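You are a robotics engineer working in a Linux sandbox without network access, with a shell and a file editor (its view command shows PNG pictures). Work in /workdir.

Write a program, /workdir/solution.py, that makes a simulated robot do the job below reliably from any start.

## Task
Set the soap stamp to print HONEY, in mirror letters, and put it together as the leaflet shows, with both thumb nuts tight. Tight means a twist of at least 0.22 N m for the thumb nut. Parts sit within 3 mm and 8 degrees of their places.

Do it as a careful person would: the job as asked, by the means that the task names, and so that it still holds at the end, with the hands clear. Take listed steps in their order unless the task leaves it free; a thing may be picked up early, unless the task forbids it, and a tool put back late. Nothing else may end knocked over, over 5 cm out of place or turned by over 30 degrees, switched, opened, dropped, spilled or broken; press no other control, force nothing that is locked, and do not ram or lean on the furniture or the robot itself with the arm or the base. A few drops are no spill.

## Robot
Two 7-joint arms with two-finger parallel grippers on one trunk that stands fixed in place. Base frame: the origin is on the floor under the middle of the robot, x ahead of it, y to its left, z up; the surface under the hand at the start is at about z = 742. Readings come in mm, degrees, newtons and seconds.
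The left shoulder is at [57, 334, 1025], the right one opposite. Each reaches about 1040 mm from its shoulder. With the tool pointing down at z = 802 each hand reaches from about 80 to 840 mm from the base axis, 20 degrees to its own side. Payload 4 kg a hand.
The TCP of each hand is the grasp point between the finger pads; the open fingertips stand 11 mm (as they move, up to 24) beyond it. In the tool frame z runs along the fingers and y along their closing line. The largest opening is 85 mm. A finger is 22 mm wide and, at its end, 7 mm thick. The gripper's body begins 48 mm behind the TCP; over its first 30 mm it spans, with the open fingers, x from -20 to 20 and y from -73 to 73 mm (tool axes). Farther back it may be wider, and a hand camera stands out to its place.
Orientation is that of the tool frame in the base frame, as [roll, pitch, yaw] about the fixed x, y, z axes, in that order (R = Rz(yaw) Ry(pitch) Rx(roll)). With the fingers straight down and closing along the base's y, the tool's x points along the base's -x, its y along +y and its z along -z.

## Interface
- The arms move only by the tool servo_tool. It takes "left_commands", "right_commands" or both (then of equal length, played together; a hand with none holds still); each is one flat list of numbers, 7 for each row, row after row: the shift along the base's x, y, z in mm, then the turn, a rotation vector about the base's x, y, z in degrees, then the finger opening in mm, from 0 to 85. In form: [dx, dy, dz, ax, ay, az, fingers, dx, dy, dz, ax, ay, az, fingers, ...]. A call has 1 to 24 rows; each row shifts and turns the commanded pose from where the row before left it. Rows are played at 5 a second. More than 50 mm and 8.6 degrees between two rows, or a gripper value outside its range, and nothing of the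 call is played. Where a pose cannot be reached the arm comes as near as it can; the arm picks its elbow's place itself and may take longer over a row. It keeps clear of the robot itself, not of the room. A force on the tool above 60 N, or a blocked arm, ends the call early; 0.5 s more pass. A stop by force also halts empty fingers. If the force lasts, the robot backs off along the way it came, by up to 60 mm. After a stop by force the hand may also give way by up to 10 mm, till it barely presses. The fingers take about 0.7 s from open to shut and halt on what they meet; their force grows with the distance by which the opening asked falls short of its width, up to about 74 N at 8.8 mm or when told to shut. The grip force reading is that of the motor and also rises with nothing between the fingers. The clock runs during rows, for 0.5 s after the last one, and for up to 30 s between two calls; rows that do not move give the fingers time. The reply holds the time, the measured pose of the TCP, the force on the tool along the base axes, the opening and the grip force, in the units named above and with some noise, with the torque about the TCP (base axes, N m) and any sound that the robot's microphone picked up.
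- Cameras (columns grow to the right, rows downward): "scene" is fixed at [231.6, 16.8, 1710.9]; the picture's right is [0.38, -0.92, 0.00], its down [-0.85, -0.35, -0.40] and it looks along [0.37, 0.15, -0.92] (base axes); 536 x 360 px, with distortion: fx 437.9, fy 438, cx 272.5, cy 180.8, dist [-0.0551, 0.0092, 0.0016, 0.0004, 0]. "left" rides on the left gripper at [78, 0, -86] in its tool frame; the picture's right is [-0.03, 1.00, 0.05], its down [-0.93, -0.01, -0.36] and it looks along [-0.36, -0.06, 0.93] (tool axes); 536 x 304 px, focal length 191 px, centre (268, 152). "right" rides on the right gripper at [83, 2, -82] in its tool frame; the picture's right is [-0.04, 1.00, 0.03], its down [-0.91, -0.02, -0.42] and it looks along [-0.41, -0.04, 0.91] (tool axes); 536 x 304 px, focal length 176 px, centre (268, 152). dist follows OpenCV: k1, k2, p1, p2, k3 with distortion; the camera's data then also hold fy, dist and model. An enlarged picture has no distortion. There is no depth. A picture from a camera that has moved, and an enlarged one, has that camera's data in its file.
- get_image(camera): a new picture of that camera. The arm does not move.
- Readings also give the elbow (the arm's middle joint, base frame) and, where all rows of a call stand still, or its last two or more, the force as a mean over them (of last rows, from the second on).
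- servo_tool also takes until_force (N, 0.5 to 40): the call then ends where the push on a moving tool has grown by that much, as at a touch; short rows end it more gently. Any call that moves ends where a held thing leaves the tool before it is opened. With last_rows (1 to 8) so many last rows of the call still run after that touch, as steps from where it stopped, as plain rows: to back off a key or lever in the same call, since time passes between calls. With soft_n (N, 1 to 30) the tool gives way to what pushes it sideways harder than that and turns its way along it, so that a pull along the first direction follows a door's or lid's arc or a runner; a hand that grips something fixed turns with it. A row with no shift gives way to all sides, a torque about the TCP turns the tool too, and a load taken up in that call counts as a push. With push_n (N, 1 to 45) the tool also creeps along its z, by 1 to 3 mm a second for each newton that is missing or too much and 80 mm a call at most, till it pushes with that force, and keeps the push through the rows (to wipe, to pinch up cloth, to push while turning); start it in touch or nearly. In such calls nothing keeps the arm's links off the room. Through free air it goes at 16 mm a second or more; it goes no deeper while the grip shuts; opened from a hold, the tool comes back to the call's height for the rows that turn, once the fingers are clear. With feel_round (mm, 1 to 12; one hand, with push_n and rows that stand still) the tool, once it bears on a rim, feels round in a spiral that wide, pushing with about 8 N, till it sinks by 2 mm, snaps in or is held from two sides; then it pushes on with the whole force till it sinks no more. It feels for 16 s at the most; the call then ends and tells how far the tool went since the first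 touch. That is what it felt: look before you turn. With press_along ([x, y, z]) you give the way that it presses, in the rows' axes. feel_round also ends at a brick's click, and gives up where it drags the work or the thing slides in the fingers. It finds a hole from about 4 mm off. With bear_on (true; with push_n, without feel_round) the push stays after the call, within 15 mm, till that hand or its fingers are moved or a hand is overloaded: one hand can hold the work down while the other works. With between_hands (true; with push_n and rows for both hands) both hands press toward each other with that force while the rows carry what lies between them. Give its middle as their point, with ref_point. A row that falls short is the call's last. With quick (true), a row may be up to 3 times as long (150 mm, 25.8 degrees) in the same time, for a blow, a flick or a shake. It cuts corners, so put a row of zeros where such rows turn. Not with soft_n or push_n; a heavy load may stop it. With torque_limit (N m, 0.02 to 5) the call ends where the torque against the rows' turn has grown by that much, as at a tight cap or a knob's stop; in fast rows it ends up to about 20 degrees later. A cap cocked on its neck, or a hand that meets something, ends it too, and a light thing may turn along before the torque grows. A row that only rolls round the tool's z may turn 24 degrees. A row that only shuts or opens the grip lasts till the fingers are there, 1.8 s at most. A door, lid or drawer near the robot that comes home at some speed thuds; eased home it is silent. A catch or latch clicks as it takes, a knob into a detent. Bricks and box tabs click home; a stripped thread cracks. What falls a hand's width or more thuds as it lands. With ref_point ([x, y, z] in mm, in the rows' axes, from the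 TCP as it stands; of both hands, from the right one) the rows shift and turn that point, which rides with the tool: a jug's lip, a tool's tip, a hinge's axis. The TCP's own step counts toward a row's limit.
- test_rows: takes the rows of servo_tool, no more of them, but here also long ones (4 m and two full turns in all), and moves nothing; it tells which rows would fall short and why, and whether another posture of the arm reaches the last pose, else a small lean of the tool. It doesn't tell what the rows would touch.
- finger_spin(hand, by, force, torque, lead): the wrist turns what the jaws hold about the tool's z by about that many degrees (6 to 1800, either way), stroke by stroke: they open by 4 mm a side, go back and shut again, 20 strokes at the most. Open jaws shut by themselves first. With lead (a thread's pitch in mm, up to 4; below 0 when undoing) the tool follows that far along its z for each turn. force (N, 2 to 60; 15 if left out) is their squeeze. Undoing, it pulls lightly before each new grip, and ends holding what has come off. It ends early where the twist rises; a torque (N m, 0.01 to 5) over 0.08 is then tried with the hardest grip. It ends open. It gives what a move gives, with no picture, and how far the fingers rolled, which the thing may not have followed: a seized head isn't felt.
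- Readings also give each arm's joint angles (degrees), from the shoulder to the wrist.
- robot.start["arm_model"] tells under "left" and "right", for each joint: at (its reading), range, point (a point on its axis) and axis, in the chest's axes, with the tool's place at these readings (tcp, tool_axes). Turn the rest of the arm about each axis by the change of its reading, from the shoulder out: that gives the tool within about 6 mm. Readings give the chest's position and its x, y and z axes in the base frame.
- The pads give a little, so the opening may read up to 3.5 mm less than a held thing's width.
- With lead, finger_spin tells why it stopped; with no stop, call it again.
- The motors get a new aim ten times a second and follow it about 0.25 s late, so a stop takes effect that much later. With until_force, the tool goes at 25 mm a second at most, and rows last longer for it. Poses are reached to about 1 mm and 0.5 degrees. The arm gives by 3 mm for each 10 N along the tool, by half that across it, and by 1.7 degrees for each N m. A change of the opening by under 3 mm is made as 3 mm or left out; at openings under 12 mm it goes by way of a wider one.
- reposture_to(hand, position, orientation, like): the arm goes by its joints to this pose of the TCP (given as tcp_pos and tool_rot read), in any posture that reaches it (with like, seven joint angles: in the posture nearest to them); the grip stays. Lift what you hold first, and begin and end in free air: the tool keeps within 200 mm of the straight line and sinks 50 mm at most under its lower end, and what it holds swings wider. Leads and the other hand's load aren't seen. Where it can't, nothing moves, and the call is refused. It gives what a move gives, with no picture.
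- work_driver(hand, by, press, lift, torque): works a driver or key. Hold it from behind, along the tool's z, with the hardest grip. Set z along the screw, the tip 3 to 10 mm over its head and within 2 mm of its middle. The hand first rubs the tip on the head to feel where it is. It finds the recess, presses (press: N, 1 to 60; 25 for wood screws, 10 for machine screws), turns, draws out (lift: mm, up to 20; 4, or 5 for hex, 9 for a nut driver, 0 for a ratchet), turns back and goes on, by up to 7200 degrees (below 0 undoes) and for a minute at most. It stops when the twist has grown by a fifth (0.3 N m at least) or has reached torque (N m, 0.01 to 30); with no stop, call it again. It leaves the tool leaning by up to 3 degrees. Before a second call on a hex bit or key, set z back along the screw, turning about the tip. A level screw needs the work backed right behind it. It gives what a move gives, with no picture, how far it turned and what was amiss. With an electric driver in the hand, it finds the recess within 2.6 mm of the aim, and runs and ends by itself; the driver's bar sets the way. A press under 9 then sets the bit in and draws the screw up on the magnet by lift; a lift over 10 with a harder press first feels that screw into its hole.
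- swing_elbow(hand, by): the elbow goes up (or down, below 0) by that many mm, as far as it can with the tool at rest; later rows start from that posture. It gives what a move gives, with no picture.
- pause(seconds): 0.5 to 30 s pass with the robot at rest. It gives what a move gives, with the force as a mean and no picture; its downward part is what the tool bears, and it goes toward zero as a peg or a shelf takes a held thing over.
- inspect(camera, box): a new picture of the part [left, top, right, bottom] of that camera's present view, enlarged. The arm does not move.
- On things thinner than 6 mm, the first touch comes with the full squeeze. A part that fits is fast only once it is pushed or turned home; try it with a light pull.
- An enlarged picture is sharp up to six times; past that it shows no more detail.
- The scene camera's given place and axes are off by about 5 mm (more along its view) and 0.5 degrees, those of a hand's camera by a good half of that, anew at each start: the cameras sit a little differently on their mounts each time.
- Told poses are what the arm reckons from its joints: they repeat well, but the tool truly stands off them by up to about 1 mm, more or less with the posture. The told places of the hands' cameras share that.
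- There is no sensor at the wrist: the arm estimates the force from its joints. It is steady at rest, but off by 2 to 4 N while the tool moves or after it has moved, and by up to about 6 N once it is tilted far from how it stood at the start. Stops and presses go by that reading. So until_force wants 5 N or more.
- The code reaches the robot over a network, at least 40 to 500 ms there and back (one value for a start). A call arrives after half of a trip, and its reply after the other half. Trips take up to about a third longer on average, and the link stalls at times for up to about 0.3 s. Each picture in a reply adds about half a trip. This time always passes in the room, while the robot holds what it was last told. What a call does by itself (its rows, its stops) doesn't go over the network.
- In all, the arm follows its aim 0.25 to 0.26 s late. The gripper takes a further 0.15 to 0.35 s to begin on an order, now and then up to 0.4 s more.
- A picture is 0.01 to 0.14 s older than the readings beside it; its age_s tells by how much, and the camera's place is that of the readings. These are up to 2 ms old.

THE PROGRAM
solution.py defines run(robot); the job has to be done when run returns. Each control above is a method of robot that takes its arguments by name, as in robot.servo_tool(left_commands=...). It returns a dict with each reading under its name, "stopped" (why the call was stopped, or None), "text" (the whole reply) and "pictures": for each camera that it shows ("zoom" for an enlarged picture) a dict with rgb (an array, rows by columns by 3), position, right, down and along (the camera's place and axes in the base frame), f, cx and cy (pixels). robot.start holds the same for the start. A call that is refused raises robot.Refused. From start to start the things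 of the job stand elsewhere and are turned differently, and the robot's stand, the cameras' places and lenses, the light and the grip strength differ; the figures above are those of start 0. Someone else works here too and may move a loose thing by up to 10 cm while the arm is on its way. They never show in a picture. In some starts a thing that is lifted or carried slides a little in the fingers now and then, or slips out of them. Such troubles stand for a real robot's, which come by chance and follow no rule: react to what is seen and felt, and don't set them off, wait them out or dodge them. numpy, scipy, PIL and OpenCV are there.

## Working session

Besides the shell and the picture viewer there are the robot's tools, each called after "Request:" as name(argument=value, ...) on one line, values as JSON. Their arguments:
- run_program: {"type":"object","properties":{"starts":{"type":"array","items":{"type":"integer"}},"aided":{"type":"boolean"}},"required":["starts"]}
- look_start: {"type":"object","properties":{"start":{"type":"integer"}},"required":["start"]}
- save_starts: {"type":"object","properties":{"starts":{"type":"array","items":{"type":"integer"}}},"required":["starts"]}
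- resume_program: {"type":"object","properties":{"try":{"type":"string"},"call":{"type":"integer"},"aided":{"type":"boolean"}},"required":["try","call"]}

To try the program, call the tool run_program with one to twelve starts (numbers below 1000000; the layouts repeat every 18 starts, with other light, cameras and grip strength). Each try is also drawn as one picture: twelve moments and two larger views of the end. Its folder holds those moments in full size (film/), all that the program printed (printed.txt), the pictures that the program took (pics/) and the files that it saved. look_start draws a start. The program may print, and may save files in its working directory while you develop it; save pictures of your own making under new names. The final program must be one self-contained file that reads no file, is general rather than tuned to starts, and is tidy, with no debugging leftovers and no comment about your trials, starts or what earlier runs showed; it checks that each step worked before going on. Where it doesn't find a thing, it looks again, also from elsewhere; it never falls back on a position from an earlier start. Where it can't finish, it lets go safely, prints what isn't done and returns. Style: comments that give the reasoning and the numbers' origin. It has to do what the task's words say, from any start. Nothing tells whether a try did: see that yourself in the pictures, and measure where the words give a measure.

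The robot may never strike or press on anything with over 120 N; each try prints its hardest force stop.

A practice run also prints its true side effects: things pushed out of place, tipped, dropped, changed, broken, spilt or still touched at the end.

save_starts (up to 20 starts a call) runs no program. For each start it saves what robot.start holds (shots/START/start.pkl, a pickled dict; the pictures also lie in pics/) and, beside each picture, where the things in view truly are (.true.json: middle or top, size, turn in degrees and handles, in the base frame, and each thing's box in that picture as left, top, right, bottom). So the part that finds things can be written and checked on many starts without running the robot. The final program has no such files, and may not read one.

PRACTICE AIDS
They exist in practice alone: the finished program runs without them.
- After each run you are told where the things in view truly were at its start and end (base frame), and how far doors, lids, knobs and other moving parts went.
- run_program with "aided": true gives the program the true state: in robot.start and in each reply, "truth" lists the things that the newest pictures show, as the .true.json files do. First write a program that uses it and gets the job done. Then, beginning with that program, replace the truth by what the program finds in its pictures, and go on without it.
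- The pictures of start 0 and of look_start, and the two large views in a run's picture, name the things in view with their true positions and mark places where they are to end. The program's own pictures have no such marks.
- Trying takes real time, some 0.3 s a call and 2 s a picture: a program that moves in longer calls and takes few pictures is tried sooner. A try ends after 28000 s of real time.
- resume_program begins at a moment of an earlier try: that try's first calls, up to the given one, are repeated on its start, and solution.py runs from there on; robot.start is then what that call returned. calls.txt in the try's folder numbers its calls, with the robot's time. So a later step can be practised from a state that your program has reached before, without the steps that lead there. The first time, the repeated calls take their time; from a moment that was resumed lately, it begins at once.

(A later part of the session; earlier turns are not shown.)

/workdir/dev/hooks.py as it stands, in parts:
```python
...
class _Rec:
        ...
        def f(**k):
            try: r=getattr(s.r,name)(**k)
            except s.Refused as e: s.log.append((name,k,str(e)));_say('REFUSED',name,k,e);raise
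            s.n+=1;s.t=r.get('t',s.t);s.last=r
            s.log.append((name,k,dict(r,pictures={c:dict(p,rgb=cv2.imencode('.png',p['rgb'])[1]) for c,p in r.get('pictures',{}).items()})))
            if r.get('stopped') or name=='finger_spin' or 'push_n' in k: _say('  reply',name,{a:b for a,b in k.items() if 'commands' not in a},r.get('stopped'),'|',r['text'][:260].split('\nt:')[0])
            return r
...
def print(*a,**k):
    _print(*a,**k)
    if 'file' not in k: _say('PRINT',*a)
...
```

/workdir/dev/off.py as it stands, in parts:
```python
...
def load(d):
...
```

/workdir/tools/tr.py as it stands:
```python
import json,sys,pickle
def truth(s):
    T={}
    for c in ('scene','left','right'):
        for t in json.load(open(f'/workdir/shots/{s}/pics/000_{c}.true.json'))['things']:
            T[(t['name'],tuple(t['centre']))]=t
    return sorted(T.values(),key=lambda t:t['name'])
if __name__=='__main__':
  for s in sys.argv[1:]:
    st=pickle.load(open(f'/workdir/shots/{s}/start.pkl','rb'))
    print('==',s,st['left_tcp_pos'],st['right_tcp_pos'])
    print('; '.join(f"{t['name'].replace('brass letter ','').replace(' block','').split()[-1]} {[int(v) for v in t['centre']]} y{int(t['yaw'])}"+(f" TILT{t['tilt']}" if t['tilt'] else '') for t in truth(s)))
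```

```bash
cd /workdir && for s in 12 13 14 15 16 17; do echo "== $s"; ls runs/011_start$s; cat runs/011_start$s/log.txt; python tools/tr.py $s; done 2>&1 | cut -c1-900; du -sh runs; df -h /workdir | tail -1
```

```text
== 12
calls.txt
film
film.png
log.txt
pics
printed.txt
rec.pkl
solution.py
[168 172] STOCK table 740.0 size 1.044
    base [669.  131.9 771.3] y83.5 t0.0 s0.00
    leaflet [932.8 231.4 883.1] y-0.5 t0.0 s0.32
    tboard [628.6 365.6 746.7] y-72.4 t0.0 s0.46
    fboard [ 681.2 -127.2  748.3] y-91.2 t0.0 s0.52
    clamp [ 753.7 -122.6  763.6] y-79.9 t0.0 s0.44
    guide [673.6 -72.4 757.8] y177.5 t1.5 s0.76
    guide [ 609.9 -146.6  758.4] y-169.1 t2.4 s0.65
    nut [621.3   2.  746.8] y19.3 t0.8 s0.78
    nut [ 621.1 -218.2  755.4] y18.5 t2.5 s0.63
    spacer [780.5  22.8 745.4] y2.0 t0.6 s0.71
    spacer [599.5 -73.4 754.2] y1.0 t1.2 s0.62
    block [761.1 385.9 746.4] y-23.4 t91.5 s0.55
    Y [584.  187.9 750.6] y3.6 t90.0 s0.55
    O [740.6 272.3 757.4] y120.9 t0.7 s0.54
    block [505.4 373.2 746.5] y-134.3 t91.4 s0.50
    E [683.9 265.1 757. ] y-97.5 t0.8 s0.46
    L [590.4 331.  765.3] y108.4 t0.9 s0.41
    K [577.9 370.9 765.1] y-71.9 t1.9 s0.38
[168 172] END real 243 cpu 78
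== 12 [469.1, 274.2, 1050.2] [528.8, -124.4, 1021.1]
spacer [599, -73, 754] y87; spacer [780, 23, 747] y112; e [684, 265, 758] y-98; h [761, 386, 747] y15 TILT90; k [577, 371, 767] y-72; l [590, 331, 767] y108; n [505, 373, 747] y19 TILT90; o [740, 272, 758] y121; y [584, 188, 751] y4 TILT90; board [681, -127, 749] y-91; guide [674, -72, 758] y178; guide [610, -146, 758] y-169; base [669, 132, 771] y-97; nut [621, 2, 748] y81; nut [621, -218, 756] y-8; clamp [753, -123, 764] y100
== 13
calls.txt
film
film.png
log.txt
pics
printed.txt
rec.pkl
solution.py
[1 12] END real 6 cpu 1
== 13 [535.9, 85.3, 1004.4] [483.2, -399.5, 1048.0]
spacer [553, -283, 755] y-134; spacer [584, -349, 755] y-38; e [665, 24, 751] y-13 TILT90; h [809, 41, 758] y100; k [660, 174, 766] y-111; l [646, 136, 766] y69; n [631, 98, 766] y-106; o [808, 89, 758] y-6; y [823, 151, 758] y149; guide [647, -283, 758] y-74; guide [631, -396, 758] y-67; base [633, -138, 771] y-177; nut [574, -230, 756] y109; nut [582, -420, 756] y-94; board [696, 139, 748] y-111; clamp [719, -331, 765] y103
== 14
calls.txt
film
film.png
log.txt
pics
printed.txt
rec.pkl
solution.py
[171 171] STOCK table 746.3 size 0.984
    base [602.5  91.7 775.8] y-7.9 t0.0 s0.00
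    leaflet [887.2  56.1 886.2] y-10.7 t0.0 s0.36
    tboard [600.  293.1 752.6] y81.1 t0.0 s0.46
    fboard [ 597.8 -205.5  754.5] y-92.4 t0.0 s0.37
    clamp [ 663.6 -189.6  771.7] y85.2 t0.0 s0.45
    guide [ 567.8 -258.7  763.3] y-128.2 t1.4 s0.74
    guide [ 591.6 -133.6  764.4] y-124.9 t0.1 s0.71
    nut [ 496.9 -276.2  761.2] y3.3 t1.9 s0.61
    nut [ 568.8 -189.1  761.2] y10.2 t1.8 s0.44
    spacer [ 533.7 -129.8  760.6] y0.6 t1.1 s0.63
    spacer [ 513.1 -236.   759.8] y0.1 t1.6 s0.58
    block [660.5 157.4 751.9] y95.2 t89.1 s0.59
    Y [580.4 188.5 762.2] y162.1 t0.2 s0.59
    E [710.1 336.2 762.6] y-158.9 t0.5 s0.52
    O [721.6 281.2 762.7] y74.8 t1.5 s0.49
    L [553.3 280.7 770.5] y80.8 t0.6 s0.43
    K [559.3 319.4 770.3] y-99.1 t0.5 s0.38
    N [547.2 241.8 770.6] y80.6 t1.0 s0.30
[171 171] END real 243 cpu 70
== 14 [505.2, 199.9, 1031.4] [464.1, -283.2, 1083.8]
spacer [534, -129, 760] y-134; spacer [513, -236, 760] y-139; e [710, 337, 762] y-159; h [660, 158, 752] y-135 TILT90; k [559, 320, 770] y-99; l [553, 281, 770] y81; n [547, 242, 770] y81; o [721, 282, 762] y74; y [580, 189, 762] y161; guide [592, -133, 763] y-125; guide [568, -259, 763] y-129; base [602, 92, 774] y172; nut [569, -189, 761] y-172; nut [497, -276, 761] y3; board [600, 294, 753] y-99; clamp [664, -189, 772] y85
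== 15
calls.txt
film
film.png
log.txt
pics
printed.txt
rec.pkl
solution.py
[167 108] STOCK table 748.3 size 0.971
    base [541.8  78.7 777.4] y-31.0 t0.0 s0.00
    leaflet [896.9 100.3 877.4] y-4.7 t0.0 s0.43
    tboard [599.5 356.1 754.3] y79.4 t0.0 s0.42
    fboard [ 586.5 -133.4  756.3] y-79.4 t0.0 s0.52
    clamp [ 659.2 -113.2  772.7] y-78.3 t0.0 s0.54
    guide [ 580.8 -158.4  765.8] y-44.1 t0.5 s0.73
    guide [561.7 -90.9 764.9] y-115.2 t1.9 s0.66
    nut [507.4 -83.8 762.9] y0.9 t0.8 s0.66
    nut [ 495.4 -205.3  763. ] y4.5 t1.5 s0.57
    spacer [714.  -57.2 754.1] y0.5 t0.5 s0.75
    spacer [ 714.6 -133.   754.3] y-0.3 t1.2 s0.62
    block [721.4 357.4 754.3] y21.5 t91.2 s0.53
    H [713.5 317.  764.2] y147.7 t0.5 s0.51
    N [567.5 232.4 764.3] y38.2 t1.0 s0.49
    E [675.8 216.2 764.3] y105.9 t0.5 s0.49
    Y [638.1 348.8 772.4] y80.7 t1.7 s0.39
    L [552.9 344.9 772. ] y79.4 t0.3 s0.31
    K [560.2 383.  772.2] y-101.5 t0.4 s0.28
[167 108] END real 124 cpu 41
== 15 [495.9, 224.8, 1027.3] [498.6, -215.8, 1002.1]
spacer [713, -56, 754] y131; spacer [714, -132, 754] y-8; e [675, 217, 764] y104; h [712, 317, 764] y148; k [559, 383, 772] y-101; l [552, 345, 772] y79; n [567, 233, 764] y38; o [720, 358, 754] y-24 TILT90; y [637, 349, 772] y79; board [584, -132, 757] y-80; guide [561, -90, 765] y-115; guide [580, -157, 765] y-44; base [541, 79, 777] y149; nut [506, -83, 763] y-118; nut [495, -204, 763] y-23; clamp [658, -112, 773] y-78
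== 16
calls.txt
film
film.png
log.txt
pics
printed.txt
rec.pkl
solution.py
[164 124] STOCK table 743.1 size 0.950
    base [585.3  59.  771.6] y22.7 t0.0 s0.00
    leaflet [901.5 117.3 881.2] y12.1 t0.0 s0.30
    tboard [595.  276.5 749.4] y86.3 t0.0 s0.41
    fboard [ 648.5 -178.5  752.2] y-105.0 t0.0 s0.46
    clamp [ 712.5 -178.6  767.3] y73.8 t0.0 s0.54
    guide [ 654.4 -124.3  760.3] y93.2 t1.5 s0.80
    guide [ 626.3 -236.8  760. ] y-85.9 t1.2 s0.72
    nut [642.8 -68.3 757.9] y23.8 t1.2 s0.71
    nut [ 749.6 -191.2  758. ] y-5.0 t4.1 s0.67
    spacer [ 564.2 -119.7  756.8] y-0.8 t1.0 s0.66
    spacer [ 536.9 -180.1  756.9] y1.7 t0.8 s0.52
    O [600.2 160.3 758.9] y19.4 t0.5 s0.57
    H [723.8 329.7 758.5] y5.2 t2.0 s0.51
    Y [729.8 205.6 758.9] y19.5 t0.6 s0.50
    E [705.5 273.8 758.5] y26.8 t0.5 s0.45
    N [539.  184.7 758.6] y52.3 t0.2 s0.45
    L [551.2 260.2 766. ] y85.1 t1.0 s0.38
    K [553.8 298.3 766.3] y-94.2 t1.2 s0.34
[164 124] END real 220 cpu 70
== 16 [419.6, 187.3, 1082.4] [469.5, -273.8, 1067.8]
spacer [564, -120, 756] y5; spacer [537, -180, 756] y36; e [705, 274, 759] y27; h [723, 330, 759] y-175; k [553, 298, 766] y-94; l [551, 260, 766] y86; n [539, 185, 759] y-129; o [600, 161, 759] y-160; y [729, 206, 759] y20; board [649, -178, 752] y-105; guide [655, -124, 760] y93; guide [627, -237, 760] y-85; base [585, 59, 771] y-157; nut [643, -68, 758] y-65; nut [750, -191, 758] y20; clamp [713, -178, 768] y-106
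== 17
calls.txt
film
film.png
log.txt
pics
printed.txt
rec.pkl
solution.py
[168 163] STOCK table 732.5 size 1.045
    base [719.4 186.4 763.9] y-41.2 t0.0 s0.00
    leaflet [947.5 276.2 869.4] y3.8 t0.0 s0.34
    tboard [636.3 424.7 739. ] y-82.4 t0.0 s0.38
    fboard [651.  -41.6 739.8] y-175.8 t0.0 s0.44
    clamp [714.5 -19.2 756.3] y-87.9 t0.0 s0.55
    guide [641.6  31.8 750. ] y175.8 t0.4 s0.71
    guide [626.3 -85.7 750.7] y150.9 t0.4 s0.70
    nut [596.9  43.9 747.1] y9.8 t1.4 s0.74
    nut [577.3 -14.4 747. ] y5.1 t1.3 s0.70
    spacer [788.6   3.7 737.9] y0.3 t1.5 s0.75
    spacer [624.9 -34.8 746. ] y0.5 t1.2 s0.60
    O [714.7 324.2 749.6] y115.1 t0.5 s0.54
    N [646.5 309.1 749.4] y24.9 t0.2 s0.50
    Y [758.4 437.9 749.4] y-44.7 t0.3 s0.47
    block [510.9 353.4 739.1] y-74.7 t89.6 s0.46
    K [586.3 439.  757.6] y-83.7 t0.1 s0.30
    L [591.7 397.4 757.5] y96.5 t0.2 s0.30
    E [580.8 480.6 757.8] y97.5 t1.0 s0.25
[168 163] END real 255 cpu 89
== 17 [463.8, 283.7, 1066.8] [448.6, -100.9, 1062.6]
spacer [788, 4, 738] y-158; spacer [625, -35, 746] y-169; e [581, 481, 758] y97; h [511, 353, 739] y5 TILT90; k [586, 439, 758] y-83; l [591, 398, 758] y97; n [646, 309, 750] y25; o [714, 324, 750] y-65; y [758, 438, 750] y-45; board [660, -41, 741] y-86; guide [642, 32, 750] y176; guide [626, -85, 750] y151; base [719, 186, 763] y-41; nut [597, 44, 748] y102; nut [577, -14, 748] y6; clamp [714, -19, 756] y92
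804M	runs
/dev/vda        252G  2.3G   79G   3% /
```

View /workdir/start0/pics/000_scene.png

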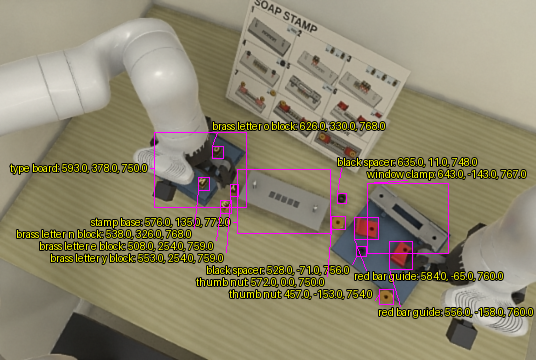

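```bash
cd /workdir && ls -la pics
```

```text
total 11796
drwxr-xr-x 2 agent agent    4096 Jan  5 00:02 .
drwxr-xr-x 9 agent agent    4096 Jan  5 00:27 ..
-rw-r--r-- 1 agent agent 1682509 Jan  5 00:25 a.png
-rw-r--r-- 1 agent agent 5170869 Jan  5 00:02 a1.png
-rw-r--r-- 1 agent agent 2017204 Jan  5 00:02 a2.png
-rw-r--r-- 1 agent agent 1067181 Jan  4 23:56 b.png
-rw-r--r-- 1 agent agent 2123667 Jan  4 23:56 c.png
```

```bash
cd /workdir && cat > /tmp/lf.py <<'E'
import pickle,cv2,numpy as np
L=pickle.load(open('runs/008_start4/log.pkl','rb'))
for c in L:
    if c['tag']=='leaflet':
        im=cv2.imdecode(c['rgb'],1);print(im.shape)
        cv2.imwrite('pics/a.png',cv2.resize(im,None,fx=1500/im.shape[1],fy=1500/im.shape[1],interpolation=cv2.INTER_AREA))
E
python /tmp/lf.py; python - <<'E'
import pickle
s,l=pickle.load(open('/workdir/runs/011_start13/rec.pkl','rb'))
print({k:v for k,v in s.items() if 'left' in k})
for n,k,r in l: print(n,k,r if isinstance(r,str) else r['text'])
E
```

```text
(912, 1072, 3)
{'left_tcp_pos': [535.9, 85.3, 1004.4], 'left_tool_rot': [180.0, -0.2, 180.0], 'left_wrist_force': [0.0, 0.0, 0.0], 'left_torque': [0.0, 0.0, 0.0], 'left_gripper_width': 85.2, 'left_grasp_force': 0.1, 'left_joint angles': [13.2, 35.4, -26.3, 68.3, 15.1, 79.7, 142.1], 'left_elbow': [296.9, 281.2, 1369.0]}
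reposture_to {'hand': 'left', 'position': [460.0, 520.0, 1012.0], 'orientation': [180.0, 0.0, 90.0], 'like': [-48.8029566017472, 22.63537766432619, -33.95061886518147, 88.24087717497585, 12.982008692182898, 73.09596418700218, -76.88869417895368]} t: 11.8
left_tcp_pos: [478.1, 462.5, 1017.4]
left_tool_rot: [-178.3, -3.9, 84.7]
left_wrist_force: [23.8, -49.2, 1.8]
left_torque: [5.48, 2.69, -2.53]
left_gripper_width: 85.2
left_grasp_force: 0.1
left_joint angles: [-35.5, 22.2, -29.6, 87.6, 15.5, 74.2, -81.5]
left_elbow: [184.0, 425.8, 1416.0]
right_tcp_pos: [484.3, -400.9, 1047.0]
right_tool_rot: [180.0, 0.0, -180.0]
right_wrist_force: [0.8, 2.0, -1.6]
right_torque: [-0.4, 0.17, 0.01]
right_gripper_width: 85.2
right_grasp_force: 0.1
right_joint angles: [36.8, 28.5, 73.2, 87.6, -27.3, 84.2, -142.8]
right_elbow: [231.0, -215.2, 1392.0]
chest position: [0.7, -1.7, 1024.7]
chest axes: [[1.0, 0.0, -0.0007], [0.0, 1.0, 0.0018], [0.0007, -0.0018, 1.0]]
```

View /workdir/pics/a.png

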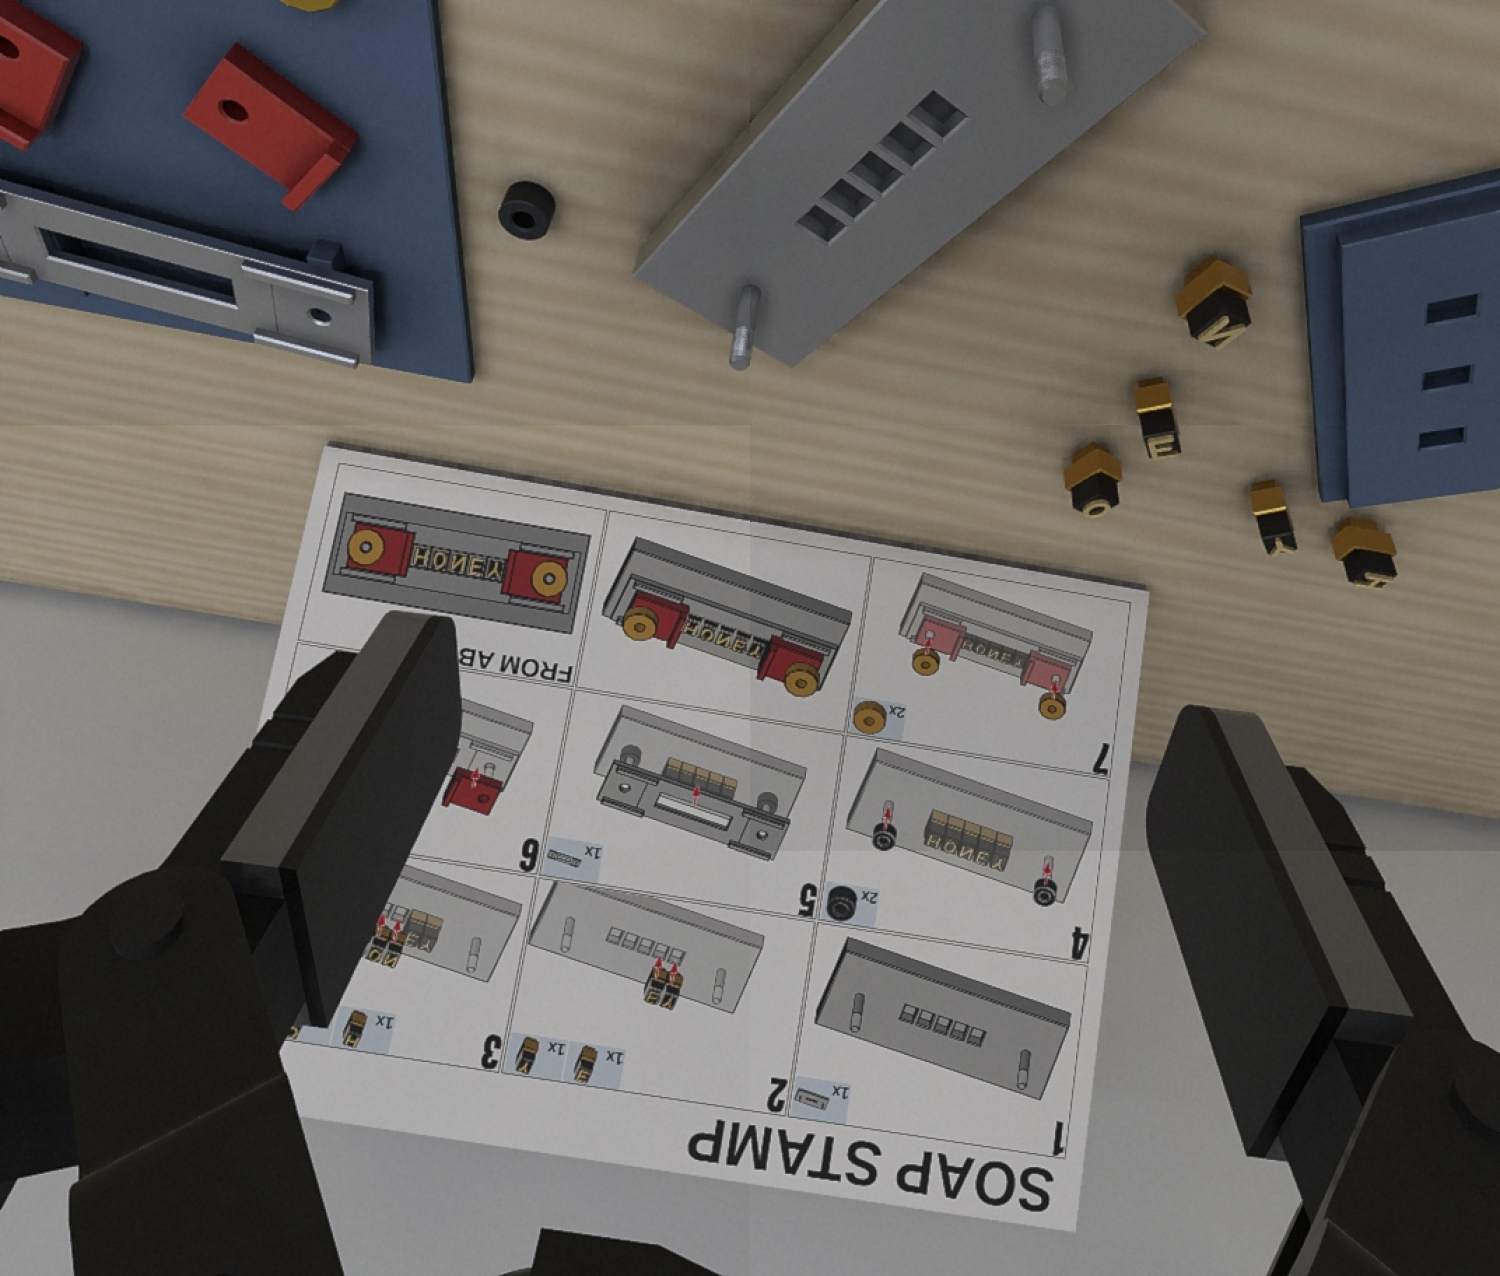

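View /workdir/runs/011_start13/film.png

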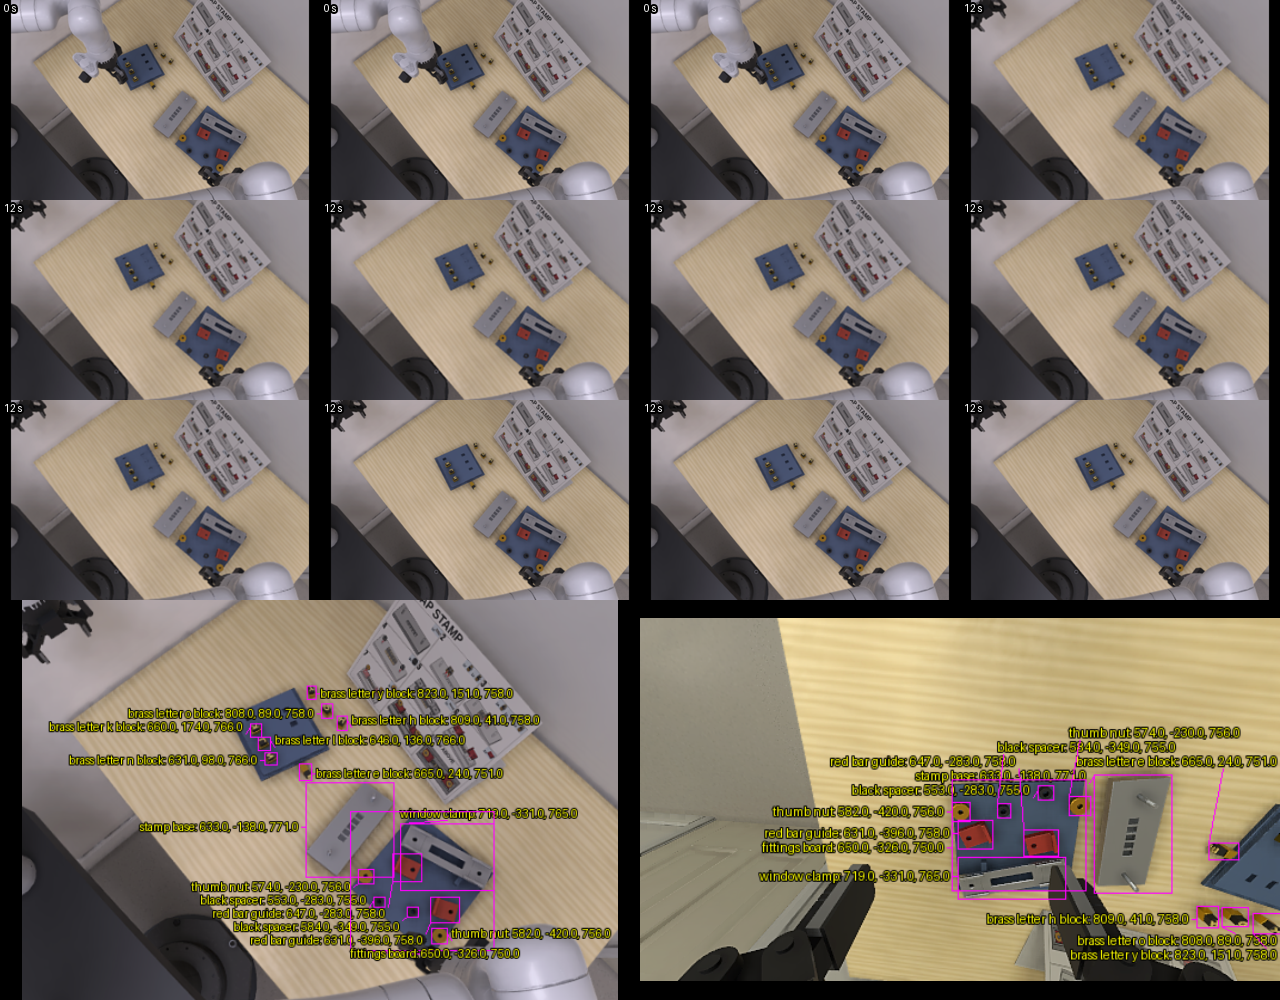

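```bash
cd /workdir && cat tools/mont.py && cat > /tmp/or.py <<'E'
import pickle,cv2,numpy as np,sys
sys.path.insert(0,'tools')
from tr import truth
ims=[]
for s in range(18):
    st=pickle.load(open(f'shots/{s}/start.pkl','rb'));p=st['pictures']['scene']
    xs=np.arange(1300,100,-5.);ys=np.arange(1000,-900,-5.)
    P=np.stack(np.meshgrid(xs,ys,[742.],indexing='ij'),-1).reshape(-1,3)
    R=np.array([p['right'],p['down'],p['along']]);c=(P-p['position'])@R.T
    uv=cv2.projectPoints(c,np.zeros(3),np.zeros(3),np.array([[p['f'],0,p['cx']],[0,p.get('fy',p['f']),p['cy']],[0,0,1]]),np.array(p.get('dist',[0]*5),float))[0].reshape(len(xs),len(ys),2).astype(np.float32)
    im=cv2.remap(p['rgb'][...,::-1].copy(),uv,None,cv2.INTER_LINEAR)
    for y in (600,0,-600): cv2.line(im,(int((1000-y)/5),0),(int((1000-y)/5),240),(0,0,255),1)
    for x in (460,): cv2.line(im,(0,int((1300-x)/5)),(380,int((1300-x)/5)),(0,0,255),1)
    cv2.putText(im,str(s),(5,20),0,.7,(255,255,255),2);ims.append(im)
    T=truth(s);print(s,[int(f(t['centre'][1] for t in T)) for f in (min,max)],st['left_tcp_pos'],st['right_tcp_pos'],[k for k in p if k!='rgb'] if s==0 else '')
cv2.imwrite('pics/a.png',np.vstack([np.hstack((ims+[ims[0]*0]*2)[i:i+4]) for i in range(0,20,4)]))
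E
python /tmp/or.py
```

```text
import sys,cv2,numpy as np
def mont(files,out,cols=2,scale=1.0):
    ims=[cv2.imread(f) if isinstance(f,str) else f for f in files]
    if scale!=1: ims=[cv2.resize(i,None,fx=scale,fy=scale,interpolation=cv2.INTER_CUBIC if scale>1 else cv2.INTER_AREA) for i in ims]
    h=max(i.shape[0] for i in ims);w=max(i.shape[1] for i in ims)
    rows=(len(ims)+cols-1)//cols
    M=np.zeros((rows*h,cols*w,3),np.uint8)
    for k,i in enumerate(ims):
        M[k//cols*h:k//cols*h+i.shape[0],k%cols*w:k%cols*w+i.shape[1]]=i
    cv2.imwrite(out,M)
if __name__=='__main__':
    mont(sys.argv[4:],sys.argv[1],int(sys.argv[2]),float(sys.argv[3]))
0 [-158, 406] [474.5, 265.1, 1004.0] [426.5, -172.0, 1083.8] ['position', 'right', 'down', 'along', 'f', 'cx', 'cy', 'fy', 'dist', 'model', 'age_s']
1 [-319, 292] [348.6, 526.4, 1023.5] [450.8, -304.3, 1054.1] 
2 [-277, 323] [519.3, 160.6, 983.1] [574.5, -381.7, 981.7] 
3 [-335, 276] [453.4, 76.8, 1086.9] [499.7, -378.4, 1031.3] 
4 [-238, 418] [399.1, 659.4, 1006.6] [419.4, -187.3, 1072.5] 
5 [-241, 360] [428.7, 165.1, 1076.8] [538.3, -247.6, 998.2] 
6 [-217, 297] [494.1, 226.8, 1005.0] [470.7, -271.5, 1069.6] 
7 [-260, 333] [425.2, 175.7, 1061.7] [470.3, -272.1, 1057.5] 
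8 [-266, 400] [296.8, 586.1, 1059.8] [520.7, -155.4, 995.3] 
9 [-236, 402] [498.0, 217.5, 1023.0] [495.5, -223.0, 1014.7] 
10 [-297, 334] [516.2, 170.9, 1033.8] [487.1, -241.4, 1058.9] 
11 [-256, 382] [482.0, 251.6, 1049.7] [440.7, -129.0, 1096.4] 
12 [-218, 386] [469.1, 274.2, 1050.2] [528.8, -124.4, 1021.1] 
13 [-420, 174] [535.9, 85.3, 1004.4] [483.2, -399.5, 1048.0] 
14 [-276, 337] [505.2, 199.9, 1031.4] [464.1, -283.2, 1083.8] 
15 [-204, 383] [495.9, 224.8, 1027.3] [498.6, -215.8, 1002.1] 
16 [-237, 330] [419.6, 187.3, 1082.4] [469.5, -273.8, 1067.8] 
17 [-85, 481] [463.8, 283.7, 1066.8] [448.6, -100.9, 1062.6] 
```

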